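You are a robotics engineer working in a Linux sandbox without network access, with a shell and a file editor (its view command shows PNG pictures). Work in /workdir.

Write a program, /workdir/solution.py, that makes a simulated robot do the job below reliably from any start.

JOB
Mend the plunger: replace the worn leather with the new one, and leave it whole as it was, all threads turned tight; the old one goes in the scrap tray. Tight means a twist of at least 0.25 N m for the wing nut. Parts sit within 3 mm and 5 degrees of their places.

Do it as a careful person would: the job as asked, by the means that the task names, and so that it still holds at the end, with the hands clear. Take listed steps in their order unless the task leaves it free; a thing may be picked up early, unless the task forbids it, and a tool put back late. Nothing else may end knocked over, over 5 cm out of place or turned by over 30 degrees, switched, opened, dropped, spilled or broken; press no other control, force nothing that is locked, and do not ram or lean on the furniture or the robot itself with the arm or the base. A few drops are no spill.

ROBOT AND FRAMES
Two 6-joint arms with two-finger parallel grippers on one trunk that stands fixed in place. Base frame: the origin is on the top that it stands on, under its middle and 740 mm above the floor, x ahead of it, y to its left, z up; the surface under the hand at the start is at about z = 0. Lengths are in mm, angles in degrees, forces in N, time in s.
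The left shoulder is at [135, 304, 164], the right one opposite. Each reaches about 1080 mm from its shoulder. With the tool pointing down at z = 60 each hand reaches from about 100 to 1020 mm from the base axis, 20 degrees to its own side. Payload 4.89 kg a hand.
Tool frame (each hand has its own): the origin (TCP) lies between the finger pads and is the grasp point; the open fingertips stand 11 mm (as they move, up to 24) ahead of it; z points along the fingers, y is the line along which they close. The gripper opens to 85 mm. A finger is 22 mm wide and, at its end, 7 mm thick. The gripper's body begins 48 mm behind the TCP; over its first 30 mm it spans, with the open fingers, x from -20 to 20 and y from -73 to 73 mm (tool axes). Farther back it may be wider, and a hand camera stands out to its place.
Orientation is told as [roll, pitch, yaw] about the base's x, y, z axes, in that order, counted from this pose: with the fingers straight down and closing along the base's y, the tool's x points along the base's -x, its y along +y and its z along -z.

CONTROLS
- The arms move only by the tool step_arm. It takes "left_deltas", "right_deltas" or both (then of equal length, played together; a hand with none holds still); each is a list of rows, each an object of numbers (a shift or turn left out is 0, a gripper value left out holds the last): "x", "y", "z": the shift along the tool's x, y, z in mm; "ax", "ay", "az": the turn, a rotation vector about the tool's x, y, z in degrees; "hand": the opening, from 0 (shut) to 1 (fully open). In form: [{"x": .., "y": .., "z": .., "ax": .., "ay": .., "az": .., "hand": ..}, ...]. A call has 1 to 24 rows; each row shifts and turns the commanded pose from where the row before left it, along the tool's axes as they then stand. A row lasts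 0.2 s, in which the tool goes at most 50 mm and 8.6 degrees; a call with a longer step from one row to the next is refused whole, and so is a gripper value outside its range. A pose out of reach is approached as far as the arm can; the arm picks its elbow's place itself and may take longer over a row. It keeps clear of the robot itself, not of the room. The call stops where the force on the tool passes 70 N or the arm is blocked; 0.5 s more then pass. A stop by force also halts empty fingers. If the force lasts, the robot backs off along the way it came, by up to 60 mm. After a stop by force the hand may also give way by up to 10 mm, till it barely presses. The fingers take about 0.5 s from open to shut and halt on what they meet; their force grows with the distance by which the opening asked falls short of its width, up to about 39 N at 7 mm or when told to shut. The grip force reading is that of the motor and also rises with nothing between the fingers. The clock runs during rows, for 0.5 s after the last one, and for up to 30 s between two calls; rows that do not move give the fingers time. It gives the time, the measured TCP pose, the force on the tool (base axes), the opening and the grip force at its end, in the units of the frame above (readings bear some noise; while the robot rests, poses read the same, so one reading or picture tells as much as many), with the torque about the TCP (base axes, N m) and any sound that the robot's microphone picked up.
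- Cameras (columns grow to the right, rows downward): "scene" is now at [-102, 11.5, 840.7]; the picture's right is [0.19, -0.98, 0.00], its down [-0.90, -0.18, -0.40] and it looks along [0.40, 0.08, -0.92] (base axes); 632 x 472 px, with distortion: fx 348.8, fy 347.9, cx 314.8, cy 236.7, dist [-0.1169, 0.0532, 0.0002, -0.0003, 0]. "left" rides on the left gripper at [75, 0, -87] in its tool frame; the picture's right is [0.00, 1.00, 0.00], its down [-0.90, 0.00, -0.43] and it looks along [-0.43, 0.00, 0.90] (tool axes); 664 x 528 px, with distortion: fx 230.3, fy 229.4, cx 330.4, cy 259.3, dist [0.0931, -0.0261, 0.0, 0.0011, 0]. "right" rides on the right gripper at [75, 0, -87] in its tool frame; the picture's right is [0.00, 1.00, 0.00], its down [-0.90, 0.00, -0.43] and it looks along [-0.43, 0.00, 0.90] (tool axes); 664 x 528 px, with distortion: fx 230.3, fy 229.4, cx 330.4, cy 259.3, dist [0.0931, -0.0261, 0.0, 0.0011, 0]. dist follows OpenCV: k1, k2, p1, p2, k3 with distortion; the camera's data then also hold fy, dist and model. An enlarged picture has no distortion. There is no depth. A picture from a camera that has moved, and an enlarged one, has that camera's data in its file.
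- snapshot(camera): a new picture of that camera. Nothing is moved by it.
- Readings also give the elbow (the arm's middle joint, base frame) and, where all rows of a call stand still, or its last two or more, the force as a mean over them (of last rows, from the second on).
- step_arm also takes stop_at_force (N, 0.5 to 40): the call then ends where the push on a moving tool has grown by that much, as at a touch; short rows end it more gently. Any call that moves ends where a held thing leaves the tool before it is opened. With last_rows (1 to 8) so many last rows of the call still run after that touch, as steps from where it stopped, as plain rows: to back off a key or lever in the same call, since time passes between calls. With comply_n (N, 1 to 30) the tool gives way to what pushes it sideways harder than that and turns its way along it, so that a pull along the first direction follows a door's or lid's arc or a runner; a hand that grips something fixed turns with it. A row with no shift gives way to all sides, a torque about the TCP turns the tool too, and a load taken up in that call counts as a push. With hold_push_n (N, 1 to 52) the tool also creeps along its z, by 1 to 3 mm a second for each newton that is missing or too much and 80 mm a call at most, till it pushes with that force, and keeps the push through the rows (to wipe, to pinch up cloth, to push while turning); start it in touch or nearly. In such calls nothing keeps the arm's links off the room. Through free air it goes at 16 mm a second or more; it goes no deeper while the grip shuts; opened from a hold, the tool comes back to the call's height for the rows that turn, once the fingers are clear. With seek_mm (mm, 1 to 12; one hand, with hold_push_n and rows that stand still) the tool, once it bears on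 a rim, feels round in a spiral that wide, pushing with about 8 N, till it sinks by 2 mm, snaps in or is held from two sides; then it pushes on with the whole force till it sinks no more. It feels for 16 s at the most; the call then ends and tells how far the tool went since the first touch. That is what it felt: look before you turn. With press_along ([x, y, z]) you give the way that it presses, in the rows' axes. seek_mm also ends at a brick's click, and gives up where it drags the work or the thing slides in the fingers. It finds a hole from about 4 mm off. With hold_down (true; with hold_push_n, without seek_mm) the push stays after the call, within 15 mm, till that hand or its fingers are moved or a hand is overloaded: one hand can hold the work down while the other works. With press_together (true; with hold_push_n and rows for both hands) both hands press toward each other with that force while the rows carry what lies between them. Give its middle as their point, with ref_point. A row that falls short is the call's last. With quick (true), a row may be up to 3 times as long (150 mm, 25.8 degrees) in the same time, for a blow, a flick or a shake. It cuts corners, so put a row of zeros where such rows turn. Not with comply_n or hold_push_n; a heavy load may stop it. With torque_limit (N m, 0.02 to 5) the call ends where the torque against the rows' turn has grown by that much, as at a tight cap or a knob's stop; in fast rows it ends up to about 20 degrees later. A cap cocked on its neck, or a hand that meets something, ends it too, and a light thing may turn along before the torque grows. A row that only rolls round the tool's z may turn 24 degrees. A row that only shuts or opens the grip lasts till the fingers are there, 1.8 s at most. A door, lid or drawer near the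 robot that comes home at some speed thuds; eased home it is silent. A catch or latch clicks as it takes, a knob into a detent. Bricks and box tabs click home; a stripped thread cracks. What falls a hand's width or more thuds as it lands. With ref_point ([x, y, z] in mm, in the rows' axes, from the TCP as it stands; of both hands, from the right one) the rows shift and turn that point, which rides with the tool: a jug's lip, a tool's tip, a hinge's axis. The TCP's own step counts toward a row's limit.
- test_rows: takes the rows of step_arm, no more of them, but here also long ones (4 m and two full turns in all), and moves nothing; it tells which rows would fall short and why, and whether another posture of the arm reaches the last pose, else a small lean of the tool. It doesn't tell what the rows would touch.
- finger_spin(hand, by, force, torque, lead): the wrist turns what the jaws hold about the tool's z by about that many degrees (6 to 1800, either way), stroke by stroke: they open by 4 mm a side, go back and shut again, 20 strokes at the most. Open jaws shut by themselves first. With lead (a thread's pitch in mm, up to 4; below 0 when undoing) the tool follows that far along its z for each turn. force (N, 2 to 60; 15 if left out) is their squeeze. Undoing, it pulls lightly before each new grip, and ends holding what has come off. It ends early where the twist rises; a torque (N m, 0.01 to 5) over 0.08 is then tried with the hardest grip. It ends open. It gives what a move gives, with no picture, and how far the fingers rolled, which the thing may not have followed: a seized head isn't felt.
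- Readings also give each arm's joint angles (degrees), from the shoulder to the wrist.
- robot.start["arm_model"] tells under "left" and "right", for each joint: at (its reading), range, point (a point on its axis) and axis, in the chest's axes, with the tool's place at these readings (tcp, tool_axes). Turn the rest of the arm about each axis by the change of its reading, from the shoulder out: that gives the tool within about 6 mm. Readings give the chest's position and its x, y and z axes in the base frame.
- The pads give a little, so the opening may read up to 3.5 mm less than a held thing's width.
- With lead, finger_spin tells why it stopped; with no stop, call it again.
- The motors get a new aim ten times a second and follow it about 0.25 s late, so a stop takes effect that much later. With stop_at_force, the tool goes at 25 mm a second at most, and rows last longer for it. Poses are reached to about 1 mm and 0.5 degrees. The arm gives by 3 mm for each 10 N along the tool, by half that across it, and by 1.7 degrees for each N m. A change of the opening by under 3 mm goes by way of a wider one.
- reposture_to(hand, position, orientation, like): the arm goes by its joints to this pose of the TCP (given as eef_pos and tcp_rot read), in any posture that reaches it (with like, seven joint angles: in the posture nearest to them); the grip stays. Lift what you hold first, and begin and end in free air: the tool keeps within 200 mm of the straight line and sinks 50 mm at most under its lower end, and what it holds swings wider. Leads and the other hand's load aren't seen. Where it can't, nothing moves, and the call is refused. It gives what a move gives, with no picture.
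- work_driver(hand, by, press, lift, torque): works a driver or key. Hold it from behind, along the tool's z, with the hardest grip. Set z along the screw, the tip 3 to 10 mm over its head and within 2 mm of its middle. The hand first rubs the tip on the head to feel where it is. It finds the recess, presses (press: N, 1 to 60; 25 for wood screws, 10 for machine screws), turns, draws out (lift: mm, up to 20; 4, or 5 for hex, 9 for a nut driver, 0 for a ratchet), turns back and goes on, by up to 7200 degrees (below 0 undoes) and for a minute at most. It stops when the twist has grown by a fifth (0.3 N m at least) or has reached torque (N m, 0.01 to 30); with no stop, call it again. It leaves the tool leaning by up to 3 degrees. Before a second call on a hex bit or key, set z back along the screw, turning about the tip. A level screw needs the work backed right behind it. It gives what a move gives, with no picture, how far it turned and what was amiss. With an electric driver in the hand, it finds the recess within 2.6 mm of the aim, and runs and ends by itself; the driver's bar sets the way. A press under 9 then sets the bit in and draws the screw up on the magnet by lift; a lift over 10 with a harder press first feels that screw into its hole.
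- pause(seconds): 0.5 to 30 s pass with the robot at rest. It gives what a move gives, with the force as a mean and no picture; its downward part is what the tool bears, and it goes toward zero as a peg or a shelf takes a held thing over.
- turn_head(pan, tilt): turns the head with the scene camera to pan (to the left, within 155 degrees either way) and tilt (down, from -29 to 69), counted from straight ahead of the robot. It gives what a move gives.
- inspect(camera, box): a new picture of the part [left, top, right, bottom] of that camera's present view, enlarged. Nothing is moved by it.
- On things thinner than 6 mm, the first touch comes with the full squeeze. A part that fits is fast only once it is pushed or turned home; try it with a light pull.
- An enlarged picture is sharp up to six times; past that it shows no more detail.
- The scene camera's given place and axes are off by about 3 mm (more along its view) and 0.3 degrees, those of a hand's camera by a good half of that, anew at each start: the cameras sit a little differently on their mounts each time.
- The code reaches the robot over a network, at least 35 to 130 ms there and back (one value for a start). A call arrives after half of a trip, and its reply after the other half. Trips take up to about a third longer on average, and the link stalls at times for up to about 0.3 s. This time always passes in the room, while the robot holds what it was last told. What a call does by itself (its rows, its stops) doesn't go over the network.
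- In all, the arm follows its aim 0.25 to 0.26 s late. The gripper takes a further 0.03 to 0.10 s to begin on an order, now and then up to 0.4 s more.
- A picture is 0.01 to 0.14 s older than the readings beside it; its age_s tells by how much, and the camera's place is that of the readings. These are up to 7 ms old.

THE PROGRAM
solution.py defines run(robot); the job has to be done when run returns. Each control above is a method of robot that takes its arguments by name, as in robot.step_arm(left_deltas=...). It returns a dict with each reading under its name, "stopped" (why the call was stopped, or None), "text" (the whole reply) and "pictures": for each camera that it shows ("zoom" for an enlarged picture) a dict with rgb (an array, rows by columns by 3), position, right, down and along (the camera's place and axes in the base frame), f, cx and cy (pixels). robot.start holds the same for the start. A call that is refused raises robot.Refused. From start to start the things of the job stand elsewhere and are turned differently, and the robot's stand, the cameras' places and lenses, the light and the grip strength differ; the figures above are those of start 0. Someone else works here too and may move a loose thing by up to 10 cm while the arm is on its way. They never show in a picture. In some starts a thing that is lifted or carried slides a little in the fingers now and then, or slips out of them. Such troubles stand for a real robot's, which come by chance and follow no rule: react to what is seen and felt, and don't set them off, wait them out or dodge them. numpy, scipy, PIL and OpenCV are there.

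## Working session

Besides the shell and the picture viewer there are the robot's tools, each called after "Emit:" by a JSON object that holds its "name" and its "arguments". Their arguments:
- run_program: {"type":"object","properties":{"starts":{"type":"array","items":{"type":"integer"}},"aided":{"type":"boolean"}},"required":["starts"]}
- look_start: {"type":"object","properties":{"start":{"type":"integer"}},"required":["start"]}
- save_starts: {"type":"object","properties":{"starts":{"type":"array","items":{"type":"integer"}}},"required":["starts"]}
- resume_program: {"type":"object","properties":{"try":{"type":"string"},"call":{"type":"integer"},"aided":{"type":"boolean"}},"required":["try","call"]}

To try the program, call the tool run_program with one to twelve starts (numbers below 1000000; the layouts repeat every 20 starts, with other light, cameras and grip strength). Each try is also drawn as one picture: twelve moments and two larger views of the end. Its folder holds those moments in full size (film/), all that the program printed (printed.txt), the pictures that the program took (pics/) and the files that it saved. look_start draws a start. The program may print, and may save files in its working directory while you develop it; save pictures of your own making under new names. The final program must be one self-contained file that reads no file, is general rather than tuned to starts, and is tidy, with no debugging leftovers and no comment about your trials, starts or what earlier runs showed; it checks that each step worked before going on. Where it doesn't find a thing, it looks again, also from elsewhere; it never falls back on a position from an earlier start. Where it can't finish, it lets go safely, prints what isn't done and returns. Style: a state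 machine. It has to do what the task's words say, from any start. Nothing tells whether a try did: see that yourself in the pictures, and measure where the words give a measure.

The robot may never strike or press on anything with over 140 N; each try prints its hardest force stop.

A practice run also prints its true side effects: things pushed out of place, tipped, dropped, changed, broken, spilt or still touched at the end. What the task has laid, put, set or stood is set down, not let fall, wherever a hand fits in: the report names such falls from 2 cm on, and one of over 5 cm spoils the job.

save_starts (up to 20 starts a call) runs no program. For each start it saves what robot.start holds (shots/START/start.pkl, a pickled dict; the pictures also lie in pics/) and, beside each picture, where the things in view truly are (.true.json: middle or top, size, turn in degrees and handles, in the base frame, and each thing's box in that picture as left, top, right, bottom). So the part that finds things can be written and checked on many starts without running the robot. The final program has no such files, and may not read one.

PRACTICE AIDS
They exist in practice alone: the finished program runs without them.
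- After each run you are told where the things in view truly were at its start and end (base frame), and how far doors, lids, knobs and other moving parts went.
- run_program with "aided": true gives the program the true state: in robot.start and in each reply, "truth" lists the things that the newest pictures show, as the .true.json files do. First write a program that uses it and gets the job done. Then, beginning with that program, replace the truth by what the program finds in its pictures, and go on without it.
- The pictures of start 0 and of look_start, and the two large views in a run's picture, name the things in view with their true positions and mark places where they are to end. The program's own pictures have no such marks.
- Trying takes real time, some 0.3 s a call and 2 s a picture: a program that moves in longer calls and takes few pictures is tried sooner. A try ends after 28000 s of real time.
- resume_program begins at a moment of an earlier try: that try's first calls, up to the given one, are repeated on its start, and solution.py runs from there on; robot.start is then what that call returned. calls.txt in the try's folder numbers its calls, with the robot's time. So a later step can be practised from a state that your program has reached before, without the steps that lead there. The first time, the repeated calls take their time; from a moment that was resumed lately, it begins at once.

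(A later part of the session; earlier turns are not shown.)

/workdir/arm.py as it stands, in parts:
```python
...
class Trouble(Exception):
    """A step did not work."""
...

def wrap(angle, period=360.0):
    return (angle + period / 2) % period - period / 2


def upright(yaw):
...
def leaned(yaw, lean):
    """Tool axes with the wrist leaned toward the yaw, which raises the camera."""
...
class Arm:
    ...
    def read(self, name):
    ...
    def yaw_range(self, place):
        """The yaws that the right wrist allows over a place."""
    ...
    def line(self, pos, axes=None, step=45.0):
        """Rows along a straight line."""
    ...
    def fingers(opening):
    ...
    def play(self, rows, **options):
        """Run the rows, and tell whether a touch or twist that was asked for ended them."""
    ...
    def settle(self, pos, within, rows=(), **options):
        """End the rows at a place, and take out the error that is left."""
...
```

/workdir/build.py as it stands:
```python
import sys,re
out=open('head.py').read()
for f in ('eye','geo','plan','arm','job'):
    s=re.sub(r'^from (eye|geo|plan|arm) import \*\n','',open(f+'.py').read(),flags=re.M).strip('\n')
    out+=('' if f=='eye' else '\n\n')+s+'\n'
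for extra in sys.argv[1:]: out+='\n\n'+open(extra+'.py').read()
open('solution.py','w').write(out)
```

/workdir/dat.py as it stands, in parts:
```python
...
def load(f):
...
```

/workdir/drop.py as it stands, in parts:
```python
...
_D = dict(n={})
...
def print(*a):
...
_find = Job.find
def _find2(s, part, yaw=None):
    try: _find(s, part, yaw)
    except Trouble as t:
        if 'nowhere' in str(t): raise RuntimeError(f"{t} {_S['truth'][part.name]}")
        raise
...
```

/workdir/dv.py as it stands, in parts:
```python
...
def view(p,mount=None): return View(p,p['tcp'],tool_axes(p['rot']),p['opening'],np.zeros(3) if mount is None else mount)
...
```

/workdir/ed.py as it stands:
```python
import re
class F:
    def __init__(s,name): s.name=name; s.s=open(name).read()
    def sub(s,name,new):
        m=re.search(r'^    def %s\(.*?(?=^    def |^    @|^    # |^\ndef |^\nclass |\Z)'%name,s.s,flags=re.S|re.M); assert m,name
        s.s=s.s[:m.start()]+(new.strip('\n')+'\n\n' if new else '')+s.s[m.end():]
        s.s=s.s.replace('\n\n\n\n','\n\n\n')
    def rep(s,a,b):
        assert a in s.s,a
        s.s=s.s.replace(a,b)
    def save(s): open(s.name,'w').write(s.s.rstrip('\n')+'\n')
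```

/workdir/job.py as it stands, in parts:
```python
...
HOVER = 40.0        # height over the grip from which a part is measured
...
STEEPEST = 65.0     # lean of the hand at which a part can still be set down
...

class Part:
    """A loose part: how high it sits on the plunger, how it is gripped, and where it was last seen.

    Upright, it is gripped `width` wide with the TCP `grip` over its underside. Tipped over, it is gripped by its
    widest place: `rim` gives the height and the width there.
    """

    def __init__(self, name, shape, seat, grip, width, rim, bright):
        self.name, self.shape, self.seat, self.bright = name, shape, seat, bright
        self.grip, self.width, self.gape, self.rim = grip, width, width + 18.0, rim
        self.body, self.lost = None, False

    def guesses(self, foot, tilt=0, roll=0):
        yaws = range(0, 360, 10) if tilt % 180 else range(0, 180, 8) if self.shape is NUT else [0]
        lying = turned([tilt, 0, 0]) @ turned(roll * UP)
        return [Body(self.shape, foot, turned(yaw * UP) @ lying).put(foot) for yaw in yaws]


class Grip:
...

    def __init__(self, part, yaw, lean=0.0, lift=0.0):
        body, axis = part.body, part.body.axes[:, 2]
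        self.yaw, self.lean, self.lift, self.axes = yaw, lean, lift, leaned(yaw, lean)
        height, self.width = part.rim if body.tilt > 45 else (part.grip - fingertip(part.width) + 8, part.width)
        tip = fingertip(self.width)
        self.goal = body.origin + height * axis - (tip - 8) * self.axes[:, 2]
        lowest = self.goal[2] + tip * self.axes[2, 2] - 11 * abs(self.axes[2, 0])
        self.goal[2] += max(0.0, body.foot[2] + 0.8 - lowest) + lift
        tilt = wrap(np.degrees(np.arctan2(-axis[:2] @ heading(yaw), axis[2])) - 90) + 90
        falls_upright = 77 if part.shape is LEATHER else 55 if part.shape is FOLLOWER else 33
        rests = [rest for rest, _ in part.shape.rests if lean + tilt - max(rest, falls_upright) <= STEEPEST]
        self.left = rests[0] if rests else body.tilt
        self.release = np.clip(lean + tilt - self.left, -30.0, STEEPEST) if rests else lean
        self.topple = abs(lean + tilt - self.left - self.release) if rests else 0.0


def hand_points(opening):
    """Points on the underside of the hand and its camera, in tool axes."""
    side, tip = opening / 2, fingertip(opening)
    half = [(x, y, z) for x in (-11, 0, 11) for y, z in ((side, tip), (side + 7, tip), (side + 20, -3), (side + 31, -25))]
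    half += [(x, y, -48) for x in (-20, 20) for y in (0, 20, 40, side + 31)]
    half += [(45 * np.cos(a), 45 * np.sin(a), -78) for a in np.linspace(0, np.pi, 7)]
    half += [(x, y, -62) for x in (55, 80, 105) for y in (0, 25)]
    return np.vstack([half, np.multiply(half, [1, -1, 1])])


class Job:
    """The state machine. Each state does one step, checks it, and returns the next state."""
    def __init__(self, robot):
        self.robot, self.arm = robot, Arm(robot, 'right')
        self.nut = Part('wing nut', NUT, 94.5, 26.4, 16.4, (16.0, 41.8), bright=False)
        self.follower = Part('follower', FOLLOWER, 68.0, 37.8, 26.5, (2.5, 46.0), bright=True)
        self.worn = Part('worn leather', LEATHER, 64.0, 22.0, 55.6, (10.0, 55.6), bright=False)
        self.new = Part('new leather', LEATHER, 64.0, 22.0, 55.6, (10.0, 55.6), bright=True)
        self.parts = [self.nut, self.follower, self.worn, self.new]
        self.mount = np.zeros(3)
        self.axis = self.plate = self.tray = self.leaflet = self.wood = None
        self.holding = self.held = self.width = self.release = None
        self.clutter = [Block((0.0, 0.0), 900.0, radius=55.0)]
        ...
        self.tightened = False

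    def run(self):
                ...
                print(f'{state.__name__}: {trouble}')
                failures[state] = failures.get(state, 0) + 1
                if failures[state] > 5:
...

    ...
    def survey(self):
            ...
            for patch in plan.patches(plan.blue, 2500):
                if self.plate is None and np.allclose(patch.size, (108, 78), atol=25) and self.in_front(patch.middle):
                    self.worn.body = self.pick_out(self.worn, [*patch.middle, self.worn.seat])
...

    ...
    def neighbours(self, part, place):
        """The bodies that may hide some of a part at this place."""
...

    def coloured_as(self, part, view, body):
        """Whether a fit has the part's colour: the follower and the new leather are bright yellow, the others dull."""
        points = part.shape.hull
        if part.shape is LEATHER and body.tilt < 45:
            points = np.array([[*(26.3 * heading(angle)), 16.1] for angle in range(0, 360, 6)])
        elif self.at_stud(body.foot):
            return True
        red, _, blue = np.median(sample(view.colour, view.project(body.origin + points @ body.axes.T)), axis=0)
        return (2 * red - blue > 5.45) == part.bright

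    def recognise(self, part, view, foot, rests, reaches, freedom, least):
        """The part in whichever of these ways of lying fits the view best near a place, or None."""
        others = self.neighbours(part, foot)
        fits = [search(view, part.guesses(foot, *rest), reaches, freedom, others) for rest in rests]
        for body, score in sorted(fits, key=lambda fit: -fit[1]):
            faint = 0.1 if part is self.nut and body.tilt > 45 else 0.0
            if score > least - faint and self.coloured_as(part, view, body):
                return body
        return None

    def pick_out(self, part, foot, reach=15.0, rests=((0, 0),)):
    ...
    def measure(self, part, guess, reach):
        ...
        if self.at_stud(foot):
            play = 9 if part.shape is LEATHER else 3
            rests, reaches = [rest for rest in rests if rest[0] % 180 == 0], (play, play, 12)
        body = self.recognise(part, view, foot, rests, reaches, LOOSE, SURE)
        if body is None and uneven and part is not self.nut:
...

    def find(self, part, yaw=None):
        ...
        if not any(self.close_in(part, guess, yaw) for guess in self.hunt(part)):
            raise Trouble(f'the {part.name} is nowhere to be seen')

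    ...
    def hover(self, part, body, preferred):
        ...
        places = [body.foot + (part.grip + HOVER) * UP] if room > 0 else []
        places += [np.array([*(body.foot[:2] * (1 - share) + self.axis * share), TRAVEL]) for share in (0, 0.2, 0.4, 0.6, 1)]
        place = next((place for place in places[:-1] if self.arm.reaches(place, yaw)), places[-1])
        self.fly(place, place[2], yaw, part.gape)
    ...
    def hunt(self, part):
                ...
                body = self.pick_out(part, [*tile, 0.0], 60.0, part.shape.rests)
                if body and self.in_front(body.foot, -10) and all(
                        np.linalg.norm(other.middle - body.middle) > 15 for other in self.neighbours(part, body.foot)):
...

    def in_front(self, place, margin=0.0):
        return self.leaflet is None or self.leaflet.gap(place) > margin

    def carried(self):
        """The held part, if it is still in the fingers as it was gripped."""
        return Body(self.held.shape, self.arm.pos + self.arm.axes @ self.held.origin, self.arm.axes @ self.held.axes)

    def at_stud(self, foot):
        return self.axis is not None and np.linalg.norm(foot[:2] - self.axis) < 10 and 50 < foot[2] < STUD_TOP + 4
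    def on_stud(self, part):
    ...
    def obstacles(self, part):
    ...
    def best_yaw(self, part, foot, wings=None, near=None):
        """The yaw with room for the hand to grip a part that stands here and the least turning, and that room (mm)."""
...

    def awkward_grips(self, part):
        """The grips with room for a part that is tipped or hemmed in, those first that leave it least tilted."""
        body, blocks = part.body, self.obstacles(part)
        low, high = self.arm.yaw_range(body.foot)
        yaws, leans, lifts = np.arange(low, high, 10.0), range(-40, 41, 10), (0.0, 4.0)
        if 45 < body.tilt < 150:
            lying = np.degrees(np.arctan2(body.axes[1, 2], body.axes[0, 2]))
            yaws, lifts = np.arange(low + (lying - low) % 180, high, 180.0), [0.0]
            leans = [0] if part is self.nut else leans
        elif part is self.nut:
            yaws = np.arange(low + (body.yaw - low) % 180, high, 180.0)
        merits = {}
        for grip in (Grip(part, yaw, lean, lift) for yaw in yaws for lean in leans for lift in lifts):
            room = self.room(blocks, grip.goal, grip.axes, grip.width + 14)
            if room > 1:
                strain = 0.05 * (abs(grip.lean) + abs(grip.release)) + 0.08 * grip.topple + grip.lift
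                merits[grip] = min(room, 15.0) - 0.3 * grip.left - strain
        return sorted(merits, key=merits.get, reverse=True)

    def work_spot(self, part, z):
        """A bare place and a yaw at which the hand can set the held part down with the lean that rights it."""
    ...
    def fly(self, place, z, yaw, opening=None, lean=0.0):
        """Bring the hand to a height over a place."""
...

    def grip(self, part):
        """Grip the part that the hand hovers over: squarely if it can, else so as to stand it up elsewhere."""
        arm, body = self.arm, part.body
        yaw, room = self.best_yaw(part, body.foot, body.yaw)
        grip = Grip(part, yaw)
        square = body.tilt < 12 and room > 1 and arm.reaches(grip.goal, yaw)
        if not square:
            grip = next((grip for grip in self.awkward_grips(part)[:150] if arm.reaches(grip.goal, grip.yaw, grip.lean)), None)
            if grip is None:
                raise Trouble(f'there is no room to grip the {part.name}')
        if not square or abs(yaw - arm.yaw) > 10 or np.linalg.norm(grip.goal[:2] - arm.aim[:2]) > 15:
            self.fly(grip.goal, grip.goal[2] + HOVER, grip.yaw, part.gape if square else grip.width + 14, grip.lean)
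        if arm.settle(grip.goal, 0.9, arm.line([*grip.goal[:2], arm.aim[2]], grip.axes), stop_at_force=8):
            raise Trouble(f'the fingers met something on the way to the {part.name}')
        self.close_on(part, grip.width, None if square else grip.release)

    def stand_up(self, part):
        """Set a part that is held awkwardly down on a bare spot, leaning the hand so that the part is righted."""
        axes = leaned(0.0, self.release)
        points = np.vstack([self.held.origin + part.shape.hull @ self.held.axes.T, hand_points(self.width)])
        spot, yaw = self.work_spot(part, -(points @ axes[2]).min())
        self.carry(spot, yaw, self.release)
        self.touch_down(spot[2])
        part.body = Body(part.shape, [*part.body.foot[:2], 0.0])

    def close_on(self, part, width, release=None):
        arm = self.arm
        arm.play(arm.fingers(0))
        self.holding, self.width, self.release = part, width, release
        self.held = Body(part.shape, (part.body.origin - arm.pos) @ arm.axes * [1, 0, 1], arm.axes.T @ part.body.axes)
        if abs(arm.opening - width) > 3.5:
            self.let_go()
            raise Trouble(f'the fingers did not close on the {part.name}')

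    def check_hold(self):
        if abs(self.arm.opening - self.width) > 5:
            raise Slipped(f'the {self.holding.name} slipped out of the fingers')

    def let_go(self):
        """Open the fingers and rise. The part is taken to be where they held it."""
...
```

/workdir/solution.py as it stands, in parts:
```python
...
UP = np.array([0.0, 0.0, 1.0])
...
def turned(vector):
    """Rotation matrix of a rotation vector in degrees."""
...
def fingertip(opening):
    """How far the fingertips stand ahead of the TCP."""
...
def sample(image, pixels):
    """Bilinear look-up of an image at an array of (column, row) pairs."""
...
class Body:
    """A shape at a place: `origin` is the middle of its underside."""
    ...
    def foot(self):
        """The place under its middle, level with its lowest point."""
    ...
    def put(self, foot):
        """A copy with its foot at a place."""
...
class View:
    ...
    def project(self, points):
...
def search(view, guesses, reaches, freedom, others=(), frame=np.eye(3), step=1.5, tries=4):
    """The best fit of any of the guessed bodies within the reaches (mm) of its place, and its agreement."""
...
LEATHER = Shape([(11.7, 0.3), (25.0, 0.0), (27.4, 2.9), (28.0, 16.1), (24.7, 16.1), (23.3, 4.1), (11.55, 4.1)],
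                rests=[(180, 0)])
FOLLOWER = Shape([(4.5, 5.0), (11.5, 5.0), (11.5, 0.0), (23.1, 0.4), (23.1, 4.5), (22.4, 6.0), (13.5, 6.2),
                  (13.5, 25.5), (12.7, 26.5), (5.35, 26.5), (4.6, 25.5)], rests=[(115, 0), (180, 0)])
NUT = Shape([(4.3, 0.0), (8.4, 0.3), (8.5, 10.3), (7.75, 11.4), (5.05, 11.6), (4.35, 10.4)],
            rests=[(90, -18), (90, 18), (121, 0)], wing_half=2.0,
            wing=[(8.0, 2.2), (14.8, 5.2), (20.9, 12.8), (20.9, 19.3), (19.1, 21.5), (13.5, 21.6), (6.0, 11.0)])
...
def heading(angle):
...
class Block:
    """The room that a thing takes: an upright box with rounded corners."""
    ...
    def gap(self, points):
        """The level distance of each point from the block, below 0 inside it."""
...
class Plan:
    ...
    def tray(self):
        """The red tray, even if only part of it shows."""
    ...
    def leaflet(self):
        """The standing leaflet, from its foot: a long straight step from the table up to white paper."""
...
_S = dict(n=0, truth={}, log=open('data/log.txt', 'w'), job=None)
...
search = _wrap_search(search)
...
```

```bash
cd /workdir; python - <<'E'
from ed import F
f=F('arm.py')
f.rep('''def wrap(angle''','''class Missing(Trouble):
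    """A thing was searched for everywhere, in vain."""


def wrap(angle''')
f.save()
f=F('job.py')
s=f.s; a=s.index('class Part:'); b=s.index('    def guesses')
f.s=s[:a]+'''class Part:
    """A loose part: how high it sits on the plunger, how it is gripped, and where it was last seen.

    Upright, it is gripped `width` wide with the TCP `grip` over its underside. Tipped over, it is gripped at the
    height `waist`, where it is widest. Let go at a tilt of up to `balance`, it falls back upright.
    """

    def __init__(self, name, shape, seat, grip, width, waist, balance):
        self.name, self.shape, self.seat, self.waist, self.balance = name, shape, seat, waist, balance
        self.grip, self.width, self.gape = grip, width, width + 18.0
        self.body, self.lost = None, False

'''+s[b:]
s=f.s; a=s.index('    def __init__(self, part, yaw, lean=0.0, lift=0.0):'); b=s.index('def hand_points')
f.s=s[:a]+'''    def __init__(self, part, yaw, lean=0.0, lift=0.0):
        body, axis, axes = part.body, part.body.axes[:, 2], leaned(yaw, lean)
        self.yaw, self.lean, self.lift, self.axes = yaw, lean, lift, axes
        middle = body.origin + axis * (part.waist if body.tilt > 45 else part.grip - fingertip(part.width) + 8)
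        x, y, z = ((body.origin + part.shape.hull @ body.axes.T - middle) @ axes).T
        between = y[(abs(x) < 11) & (z < 8)]
        self.width = np.ptp(between) - 0.5
        tip = fingertip(self.width)
        self.goal = middle + axes @ [0.0, (between.min() + between.max()) / 2, 8 - tip]
        lowest = self.goal[2] + tip * axes[2, 2] - 11 * abs(axes[2, 0])
        self.goal[2] += max(0.0, body.foot[2] + 0.8 - lowest) + lift
        self.start = self.goal - HOVER * axes[:, 2]
        self.release, self.left, self.topple = lean, body.tilt, 0.0
        righting = lean + wrap(np.degrees(np.arctan2(-axis[:2] @ heading(yaw), axis[2])) - 90) + 90
        rests = [rest for rest, _ in part.shape.rests if righting - max(rest, part.balance) <= STEEPEST]
        if rests and (body.tilt < 45 or abs(axis @ axes[:, 1]) < 0.3):
            self.left = rests[0]
            self.release = np.clip(righting - self.left, -30.0, STEEPEST)
            self.topple = abs(righting - self.left - self.release)


'''+s[b:]
f.rep("(16.0, 41.8), bright=False)","16.0, 33.0)")
f.rep("(2.5, 46.0), bright=True)","2.5, 55.0)")
f.rep("(10.0, 55.6), bright=False)","10.0, 77.0)")
f.rep("(10.0, 55.6), bright=True)","10.0, 77.0)")
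f.rep("failures[state] = failures.get(state, 0) + 1","failures[state] = failures.get(state, 0) + (3 if isinstance(trouble, Missing) else 1)")
f.rep("raise Trouble(f'the {part.name} is nowhere to be seen')","raise Missing(f'the {part.name} is nowhere to be seen')")
f.sub('coloured_as','''
    def coloured_as(self, part, view, body):
        """Whether a fitted leather is the one wanted: the new one is bright tan, the worn one dark."""
        if part.shape is not LEATHER:
            return True
        radius, height = (26.3, 16.1) if body.tilt < 90 else (22.0, 0.0)
        ring = body.origin + np.array([[*(radius * heading(angle)), height] for angle in range(0, 360, 6)]) @ body.axes.T
        red, _, blue = np.median(sample(view.colour, view.project(ring)), axis=0)
        return (2 * red - blue > 5.45) == (part is self.new)
''')
f.sub('recognise','''
    def recognise(self, part, view, foot, rests, reaches, freedom, least):
        """The part in whichever of these ways of lying fits the view best near a place, or None."""
        others = self.neighbours(part, foot)
        fits = [search(view, part.guesses(foot, *rest), reaches, freedom, others) for rest in rests]
        body, score = max(fits, key=lambda fit: fit[1])
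        faint = 0.1 if part is self.nut and body.tilt > 45 else 0.0
        sunk = self.at_stud(body.foot) and body.foot[2] < part.seat - 6
        return body if score > least - faint and not sunk and self.coloured_as(part, view, body) else None
''')
f.rep('''            play = 9 if part.shape is LEATHER else 3
            rests, reaches = [rest for rest in rests if rest[0] % 180 == 0], (play, play, 12)
''','''            rests, reaches = (rests, (9, 9, 12)) if part.shape is LEATHER else (rests[:1], (3, 3, 12))
            uneven = part.shape is LEATHER
''')
f.sub('in_front','''
    def in_front(self, place, margin=0.0):
        """Whether the hand can travel over a place without meeting the leaflet, which leans back from its foot."""
        if self.leaflet is None:
            return True
        ahead = heading(self.leaflet.yaw)
        return self.leaflet.gap(place[:2] - 110 * ahead) > 110 + margin and (self.leaflet.middle - place[:2]) @ ahead > 40 + margin
''')
f.rep("if body and self.in_front(body.foot, -10) and all(","if body and self.in_front(body.foot) and all(")
f.rep("place = next((place for place in places[:-1] if self.arm.reaches(place, yaw)), places[-1])",
      "place = next((place for place in places if self.in_front(place) and self.arm.reaches(place, yaw)), places[-1])")
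f.rep("(0, 0.2, 0.4, 0.6, 1)]","(0, 0.2, 0.4, 0.6)]")
f.sub('awkward_grips','''
    def awkward_grips(self, part):
        """The grips with room for a part that is tipped or hemmed in, those first that leave it least tilted."""
        body, blocks = part.body, self.obstacles(part)
        low, high = self.arm.yaw_range(body.foot)
        yaws, leans, lifts = np.arange(low, high, 10.0), range(-40, 41, 10), (0.0, 4.0)
        if 45 < body.tilt < 150:
            lying = np.degrees(np.arctan2(body.axes[1, 2], body.axes[0, 2]))
            yaws, lifts = np.arange(low + (lying - low) % 90, high, 90.0), [0.0]
        elif part is self.nut:
            yaws = np.arange(low + (body.yaw - low) % 90, high, 90.0)
        merits = {}
        for grip in (Grip(part, yaw, lean, lift) for yaw in yaws for lean in leans for lift in lifts):
            room = self.room(blocks, np.array([grip.start, grip.goal]), grip.axes, grip.width + 12).min()
            if room > 1 and self.in_front(grip.start):
                shallow = 0.5 if part is self.nut and body.tilt > 45 else 0.05
                strain = shallow * abs(grip.lean) + 0.05 * abs(grip.release) + 0.08 * grip.topple + grip.lift
                merits[grip] = min(room, 15.0) - 0.3 * grip.left - strain
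        return sorted(merits, key=merits.get, reverse=True)
''')
f.sub('grip','''
    def grip(self, part):
        """Grip the part that the hand hovers over: squarely if it can, else so as to stand it up elsewhere."""
        arm, body = self.arm, part.body
        yaw, room = self.best_yaw(part, body.foot, body.yaw)
        grip = Grip(part, yaw)
        square = body.tilt < 12 and room > 1 and self.in_front(grip.goal) and arm.reaches(grip.goal, yaw)
        if not square:
            grip = next((grip for grip in self.awkward_grips(part)[:150] if arm.reaches(grip.goal, grip.yaw, grip.lean)), None)
            if grip is None:
                raise Trouble(f'there is no room to grip the {part.name}')
        if not square or abs(yaw - arm.yaw) > 10 or np.linalg.norm(grip.goal[:2] - arm.aim[:2]) > 15:
            self.fly(grip.start, grip.start[2], grip.yaw, part.gape if square else grip.width + 12, grip.lean)
        if arm.settle(grip.goal, 0.9, arm.line(grip.start, grip.axes), stop_at_force=8):
            raise Trouble(f'the fingers met something on the way to the {part.name}')
        if square:
            self.close_on(part, part.width)
            return
        self.close_on(part, grip.width, grip.release)
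        if not self.on_stud(part) and arm.play(arm.line(grip.start), stop_at_force=15):
            self.let_go()
            raise Trouble(f'the {part.name} is caught')
''')
f.sub('close_on','''
    def close_on(self, part, width, release=None):
        """Shut the fingers on a part. One that is gripped awkwardly may turn between them and come out narrower."""
        arm = self.arm
        arm.play(arm.fingers(0))
        self.holding, self.width, self.release = part, width, release
        self.held = Body(part.shape, (part.body.origin - arm.pos) @ arm.axes * [1, 0, 1], arm.axes.T @ part.body.axes)
        if not (width - 3.5 if release is None else width / 2) < arm.opening < width + 3.5:
            self.let_go()
            raise Trouble(f'the fingers did not close on the {part.name}')
        self.width = arm.opening
''')
f.save()
s=open('drop.py').read()
s=s.replace("def _find2(s, part, yaw=None):\n","def _find2(s, part, yaw=None):\n    _D['pics'] = _S['n']\n")
s+='''_pick = Job.pick_out
def _pick2(s, part, *a, **k):
    if _S['n'] > _D.get('pics', 0) + 26: raise RuntimeError(f"long hunt {_S['truth'][part.name]}")
    return _pick(s, part, *a, **k)
Job.pick_out = _pick2
'''
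open('drop.py','w').write(s)
E
python build.py; cat > t17.py <<'E'
import pickle,time,numpy as np
from solution import *
import solution
np.set_printoptions(precision=1,suppress=True)
class R:
    Refused=KeyError
    def __init__(s,i): s.start=pickle.load(open(f'shots/{i}/start.pkl','rb'))
    def test_rows(s,**k): return dict(text='')
def job(i,axis,tray,leaf,new):
    j=Job(R(i)); j.axis=np.array(axis,float); j.plate=Block(axis,8,(110,80),90); j.tray=Block(tray[:2],22,(150,120),tray[2]); j.leaflet=Block(leaf[:2],270,(200,430),leaf[2]+90)
    for p in j.parts: p.body=Body(p.shape,[*axis,p.seat])
    j.new.body=Body(LEATHER,[*new,0]); return j
def case(j,p,foot,tilt,yaw,roll=0):
    p.body=Body(p.shape,foot,turned(yaw*UP)@turned([tilt,0,0])@turned(roll*UP)).put(np.array(foot,float)); t=time.time(); G=j.awkward_grips(p); t=time.time()-t
    print(p.name,foot,tilt,yaw,len(G),'%.1fs'%t,[(round(g.yaw),g.lean,round(g.width),round(g.release),round(g.left)) for g in G[:2]],end=' ')
    if G:
        j.release,j.width=G[0].release,G[0].width; t=time.time(); print(j.work_spot(p,25.),'%.1fs'%(time.time()-t),end='')
    print()
j=job(1,(250,0),(178,-136,-111),(574,-56,-102),(264,137))
case(j,j.nut,[276,-12,8],0,54)
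j=job(4,(300,150),(251,-24,-58),(595,58,-106),(354,318))
for y in (-52,128): case(j,j.nut,[371,96,0],121,y)
case(j,j.nut,[200,200,0],90,10,18)
j.nut.body=Body(NUT,[187,169,0])
for y in (-17,30,73,163): case(j,j.follower,[355,142,0],115,y)
case(j,j.follower,[400,200,0],180,0)
j.follower.body=Body(FOLLOWER,[400,230,0])
case(j,j.worn,[303,101,8],180,0); case(j,j.worn,[316,105,8],0,0); case(j,j.new,[350,330,0],180,0); case(j,j.new,[420,450,0],0,0)
for p in j.parts:
    p.body=Body(p.shape,[300,300,0]); g=Grip(p,0.); print(p.name,g.goal,round(g.width,1),p.grip,p.width)
E
python t17.py
```

```text
wing nut [276, -12, 8] 0 54 0 0.1s [] 
wing nut [371, 96, 0] 121 -52 7 0.1s [(128, 0, 20, 0, 121), (128, -10, 20, -10, 121)] (array([420., 150.,  25.]), -150) 2.0s
wing nut [371, 96, 0] 121 128 8 0.1s [(128, 0, 20, 0, 121), (38, 0, 41, 0, 121)] (array([420., 150.,  25.]), -150) 2.0s
wing nut [200, 200, 0] 90 10 22 0.1s [(100, 0, 40, 65, 0), (-80, 0, 40, -30, 0)] (array([180., 150.,  25.]), 75) 2.2s
follower [355, 142, 0] 115 -17 4 0.1s [(-17, 10, 33, 10, 115), (163, -10, 33, -10, 115)] (array([420., 150.,  25.]), -150) 2.3s
follower [355, 142, 0] 115 30 6 0.1s [(30, 0, 33, 0, 115), (210, 0, 33, 0, 115)] (array([420., 150.,  25.]), -150) 2.1s
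follower [355, 142, 0] 115 73 6 0.1s [(163, -10, 46, 65, 0), (163, -20, 46, 65, 0)] (array([420., 150.,  25.]), 105) 2.2s
follower [355, 142, 0] 115 163 4 0.1s [(-17, 10, 33, 10, 115), (163, -10, 33, -10, 115)] (array([420., 150.,  25.]), -150) 2.2s
follower [400, 200, 0] 180 0 373 1.5s [(-120, -20, 46, 45, 115), (-120, -10, 46, 55, 115)] (array([420., 150.,  25.]), 90) 2.2s
worn leather [303, 101, 8] 180 0 97 1.6s [(92, -40, 55, 65, 0), (102, -40, 55, 65, 0)] (array([180., 270.,  25.]), 15) 2.3s
worn leather [316, 105, 8] 0 0 109 1.5s [(121, -10, 55, -10, 0), (131, 0, 55, 0, 0)] (array([420., 120.,  25.]), -75) 2.3s
new leather [350, 330, 0] 180 0 371 1.8s [(59, -40, 55, 65, 0), (59, -40, 55, 65, 0)] (array([180., 270.,  25.]), 15) 2.5s
new leather [420, 450, 0] 0 0 79 2.0s [(-111, 20, 55, 20, 0), (-101, 20, 55, 20, 0)] (array([420., 120.,  25.]), -150) 2.5s
wing nut [300.  300.   26.4] 16.5 26.4 16.4
follower [300.  300.   37.8] 26.5 37.8 26.5
worn leather [300. 300.  22.] 55.5 22.0 55.6
new leather [300. 300.  22.] 55.5 22.0 55.6
```

```bash
cd /workdir && ls && wc -l head.py eye.py geo.py plan.py arm.py job.py solution.py && cat build.py && cat dev.py && cat drop.py && cat lg.sh
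```

```text
a1.py
arm.py
bak1
build.py
dat.py
dev.py
drop.py
dv.py
e1.py
e2.py
e3.py
e4.py
e5.py
e6.py
e7.py
ed.py
eye.py
eye_tagged.py
geo.py
head.py
job.py
lg.sh
lib0.py
mk.sh
mont.py
pics
plan.py
runs
sh.py
shots
sol_v1.py
solution.py
start0
t1.py
t10.py
t11.py
t12.py
t13.py
t14.py
t15.py
t16.py
t17.py
t2.py
t3.py
t4.py
t5.py
t6.py
t7.py
t8.py
t9.py
tmp
v.py
x1.py
     5 head.py
   299 eye.py
    10 geo.py
    79 plan.py
   172 arm.py
   783 job.py
  1345 solution.py
  2693 total
import sys,re
out=open('head.py').read()
for f in ('eye','geo','plan','arm','job'):
    s=re.sub(r'^from (eye|geo|plan|arm) import \*\n','',open(f+'.py').read(),flags=re.M).strip('\n')
    out+=('' if f=='eye' else '\n\n')+s+'\n'
for extra in sys.argv[1:]: out+='\n\n'+open(extra+'.py').read()
open('solution.py','w').write(out)
import pickle as _pk, os as _os, inspect as _ins
np.set_printoptions(precision=1, suppress=True, linewidth=200)
_bprint = __builtins__['print'] if isinstance(__builtins__, dict) else __builtins__.print
_os.makedirs('data', exist_ok=True)
_S = dict(n=0, truth={}, log=open('data/log.txt', 'w'), job=None)
def _say(*a): _S['log'].write(' '.join(map(str, a)) + '\n'); _S['log'].flush()
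def _who(): return '<'.join(f.function for f in _ins.stack(0)[2:12] if not f.function.startswith(('_', '<')) and f.function not in ('run', 'play', 'main'))
def _note(r):
    for t in r.get('truth', []):
        if 'centre' in t: _S['truth'][t['name']] = t
class _Robot:
    def __init__(s, r): s.r = r; s.start = r.start; s.Refused = r.Refused
    def step_arm(s, **k):
        r = s.r.step_arm(**k); _note(r); j = _S['job']; a = j.arm
        x = ' | '.join(l for l in r['text'].split('\n') if 'short' in l or not l.startswith(('left', 'right', 'chest', 'head', 'time', 'stop', 'truth')))
        h = j.holding and _S['truth'].get(j.holding.name)
        _say(f"M {r['time_s']:.0f} {_who()} {r['right_eef_pos']} e{np.array(r['right_eef_pos']) - a.aim} y{a.yaw:.0f} F{r['right_wrist_force']} T{r['right_wrist_torque'][2]} o{r['right_opening']}", (h['centre'], h['yaw'], h['tilt']) if h else '', (r['stopped'] or '')[:70], x[:300])
        return r
    def test_rows(s, **k):
        r = s.r.test_rows(**k)
        if 'every row' not in r['text']: _say('  T', _who(), r['text'][:160].replace('\n', ' '))
        return r
    def inspect(s, **k):
        r = s.r.inspect(**k); _note(r); j = _S['job']; a = j.arm; _S['n'] += 1
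        pic = dict(r['pictures']['zoom']); pic['png'] = cv2.imencode('.png', pic.pop('rgb'))[1]; tag = _who().split('<')[1]
        pic.update(tag=tag, truth=list(_S['truth'].values()), tcp=a.pos, rot=a.read('tcp_rot'), opening=a.opening, mount=j.mount.copy())
        _pk.dump(pic, open(f"data/{_S['n']:03d}_{tag}.pkl", 'wb'))
        return r
def _wrap_search(f):
    def _g(view, guesses, *a, **k):
        b, q = f(view, guesses, *a, **k); _say(f"  S pic{_S['n']} {_who()} {b.origin} y{b.yaw:.0f} t{b.tilt:.1f} q{q:.2f}"); return b, q
    return _g
search = _wrap_search(search)
def _wrap_see(name):
    f = getattr(Job, name)
    def _g(s, part, *a, **k):
        b = f(s, part, *a, **k); t = _S['truth'].get(part.name)
        _say(f"  V {name} {part.name}", None if b is None else f"{b.middle} y{b.yaw:.0f} t{b.tilt:.1f}", 'true', t and (t['centre'], t['yaw'], t['tilt'])); return b
    setattr(Job, name, _g)
for _n in ('measure', 'pick_out', 'in_hand'): _wrap_see(_n)
def _wrap_colour(f):
    def _g(s, part, view, body):
        ok = f(s, part, view, body); ok or _say('  C wrong colour', part.name); return ok
    return _g
Job.coloured_as = _wrap_colour(Job.coloured_as)
def _wrap_grip(f):
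    def _g(s, part, width, release=None):
        if release is not None: _say('G', part.name, 'tilt %.0f' % part.body.tilt, 'lean', s.arm.read('tcp_rot'), 'release %.0f' % release, 'w', width)
        f(s, part, width, release)
        if release is not None: _say('G closed', s.arm.opening)
    return _g
Job.close_on = _wrap_grip(Job.close_on)
def _wrap_stand(f):
    def _g(s, part):
        f(s, part); _say('G stood at', s.arm.pos, 'yaw %.0f' % s.arm.yaw, s.arm.read('joint angles'))
    return _g
Job.stand_up = _wrap_stand(Job.stand_up)
def run(robot):
    r = _Robot(robot); _S['job'] = j = Job(r)
    try: j.run()
    except Exception as e:
        import traceback; _say(traceback.format_exc()[-3000:]); _bprint('CRASH', repr(e)[:100])
    finally: _say('axis', j.axis, 'mount', j.mount, 'clutter', [(b.middle, b.size) for b in j.clutter])
_rng = np.random.default_rng()
_D = dict(n={})
def _wrap_carry(f):
    def _g(s, place, yaw, lean=0.0):
        a, part = s.arm, s.holding; k = (part.name, place is s.axis); n = _D['n'].get(k, 0)
        if n < 1 and s.release is None:
            _D['n'][k] = n + 1
        if n < 1 and s.release is None and _rng.random() < 0.7:
            if s.on_stud(part): a.play(a.to_height(STUD_TOP + part.grip + 5), stop_at_force=15)
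            rows = a.to_height(TRAVEL); far = place[:2] if s.on_stud(part) or np.linalg.norm(a.aim[:2] - s.axis) < 20 else a.aim[:2]
            d = _rng.uniform(8, 32) + (part.shape.radius - 20); p = np.r_[s.axis + d * unit(far - s.axis), TRAVEL]
            rows += a.line(p) + STILL * 2 + a.fingers(part.width + 8) + STILL * 3 + a.fingers(0)
            try: a.play(rows)
            except Slipped: pass
            s.look(); t = _S['truth'][part.name]
            _say('DROP', part.name, 'at', round(d), '->', round(np.linalg.norm(t['centre'][:2] - s.axis)), t['centre'], t['yaw'], t['tilt'])
            raise Slipped('test drop')
        return f(s, place, yaw, lean)
    return _g
Job.carry = _wrap_carry(Job.carry)
def print(*a):
    _say('P', *a)
    if str(a[0]).startswith(('The', 'Not')): _bprint(str(a[0])[:30])
_find = Job.find
def _find2(s, part, yaw=None):
    _D['pics'] = _S['n']
    try: _find(s, part, yaw)
    except Trouble as t:
        if 'nowhere' in str(t): raise RuntimeError(f"{t} {_S['truth'][part.name]}")
        raise
Job.find = _find2
_pick = Job.pick_out
def _pick2(s, part, *a, **k):
    if _S['n'] > _D.get('pics', 0) + 26: raise RuntimeError(f"long hunt {_S['truth'][part.name]}")
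    return _pick(s, part, *a, **k)
Job.pick_out = _pick2
for d in runs/$1*; do echo "== $d"; grep -E '^(DROP|P |G |Trace|[A-Za-z]*Error)' $d/data/log.txt | grep -v 'test drop' | uniq | cut -c1-130 | sed 's/\.0\b//g; s/  */ /g' | paste -sd'|' ; done
```

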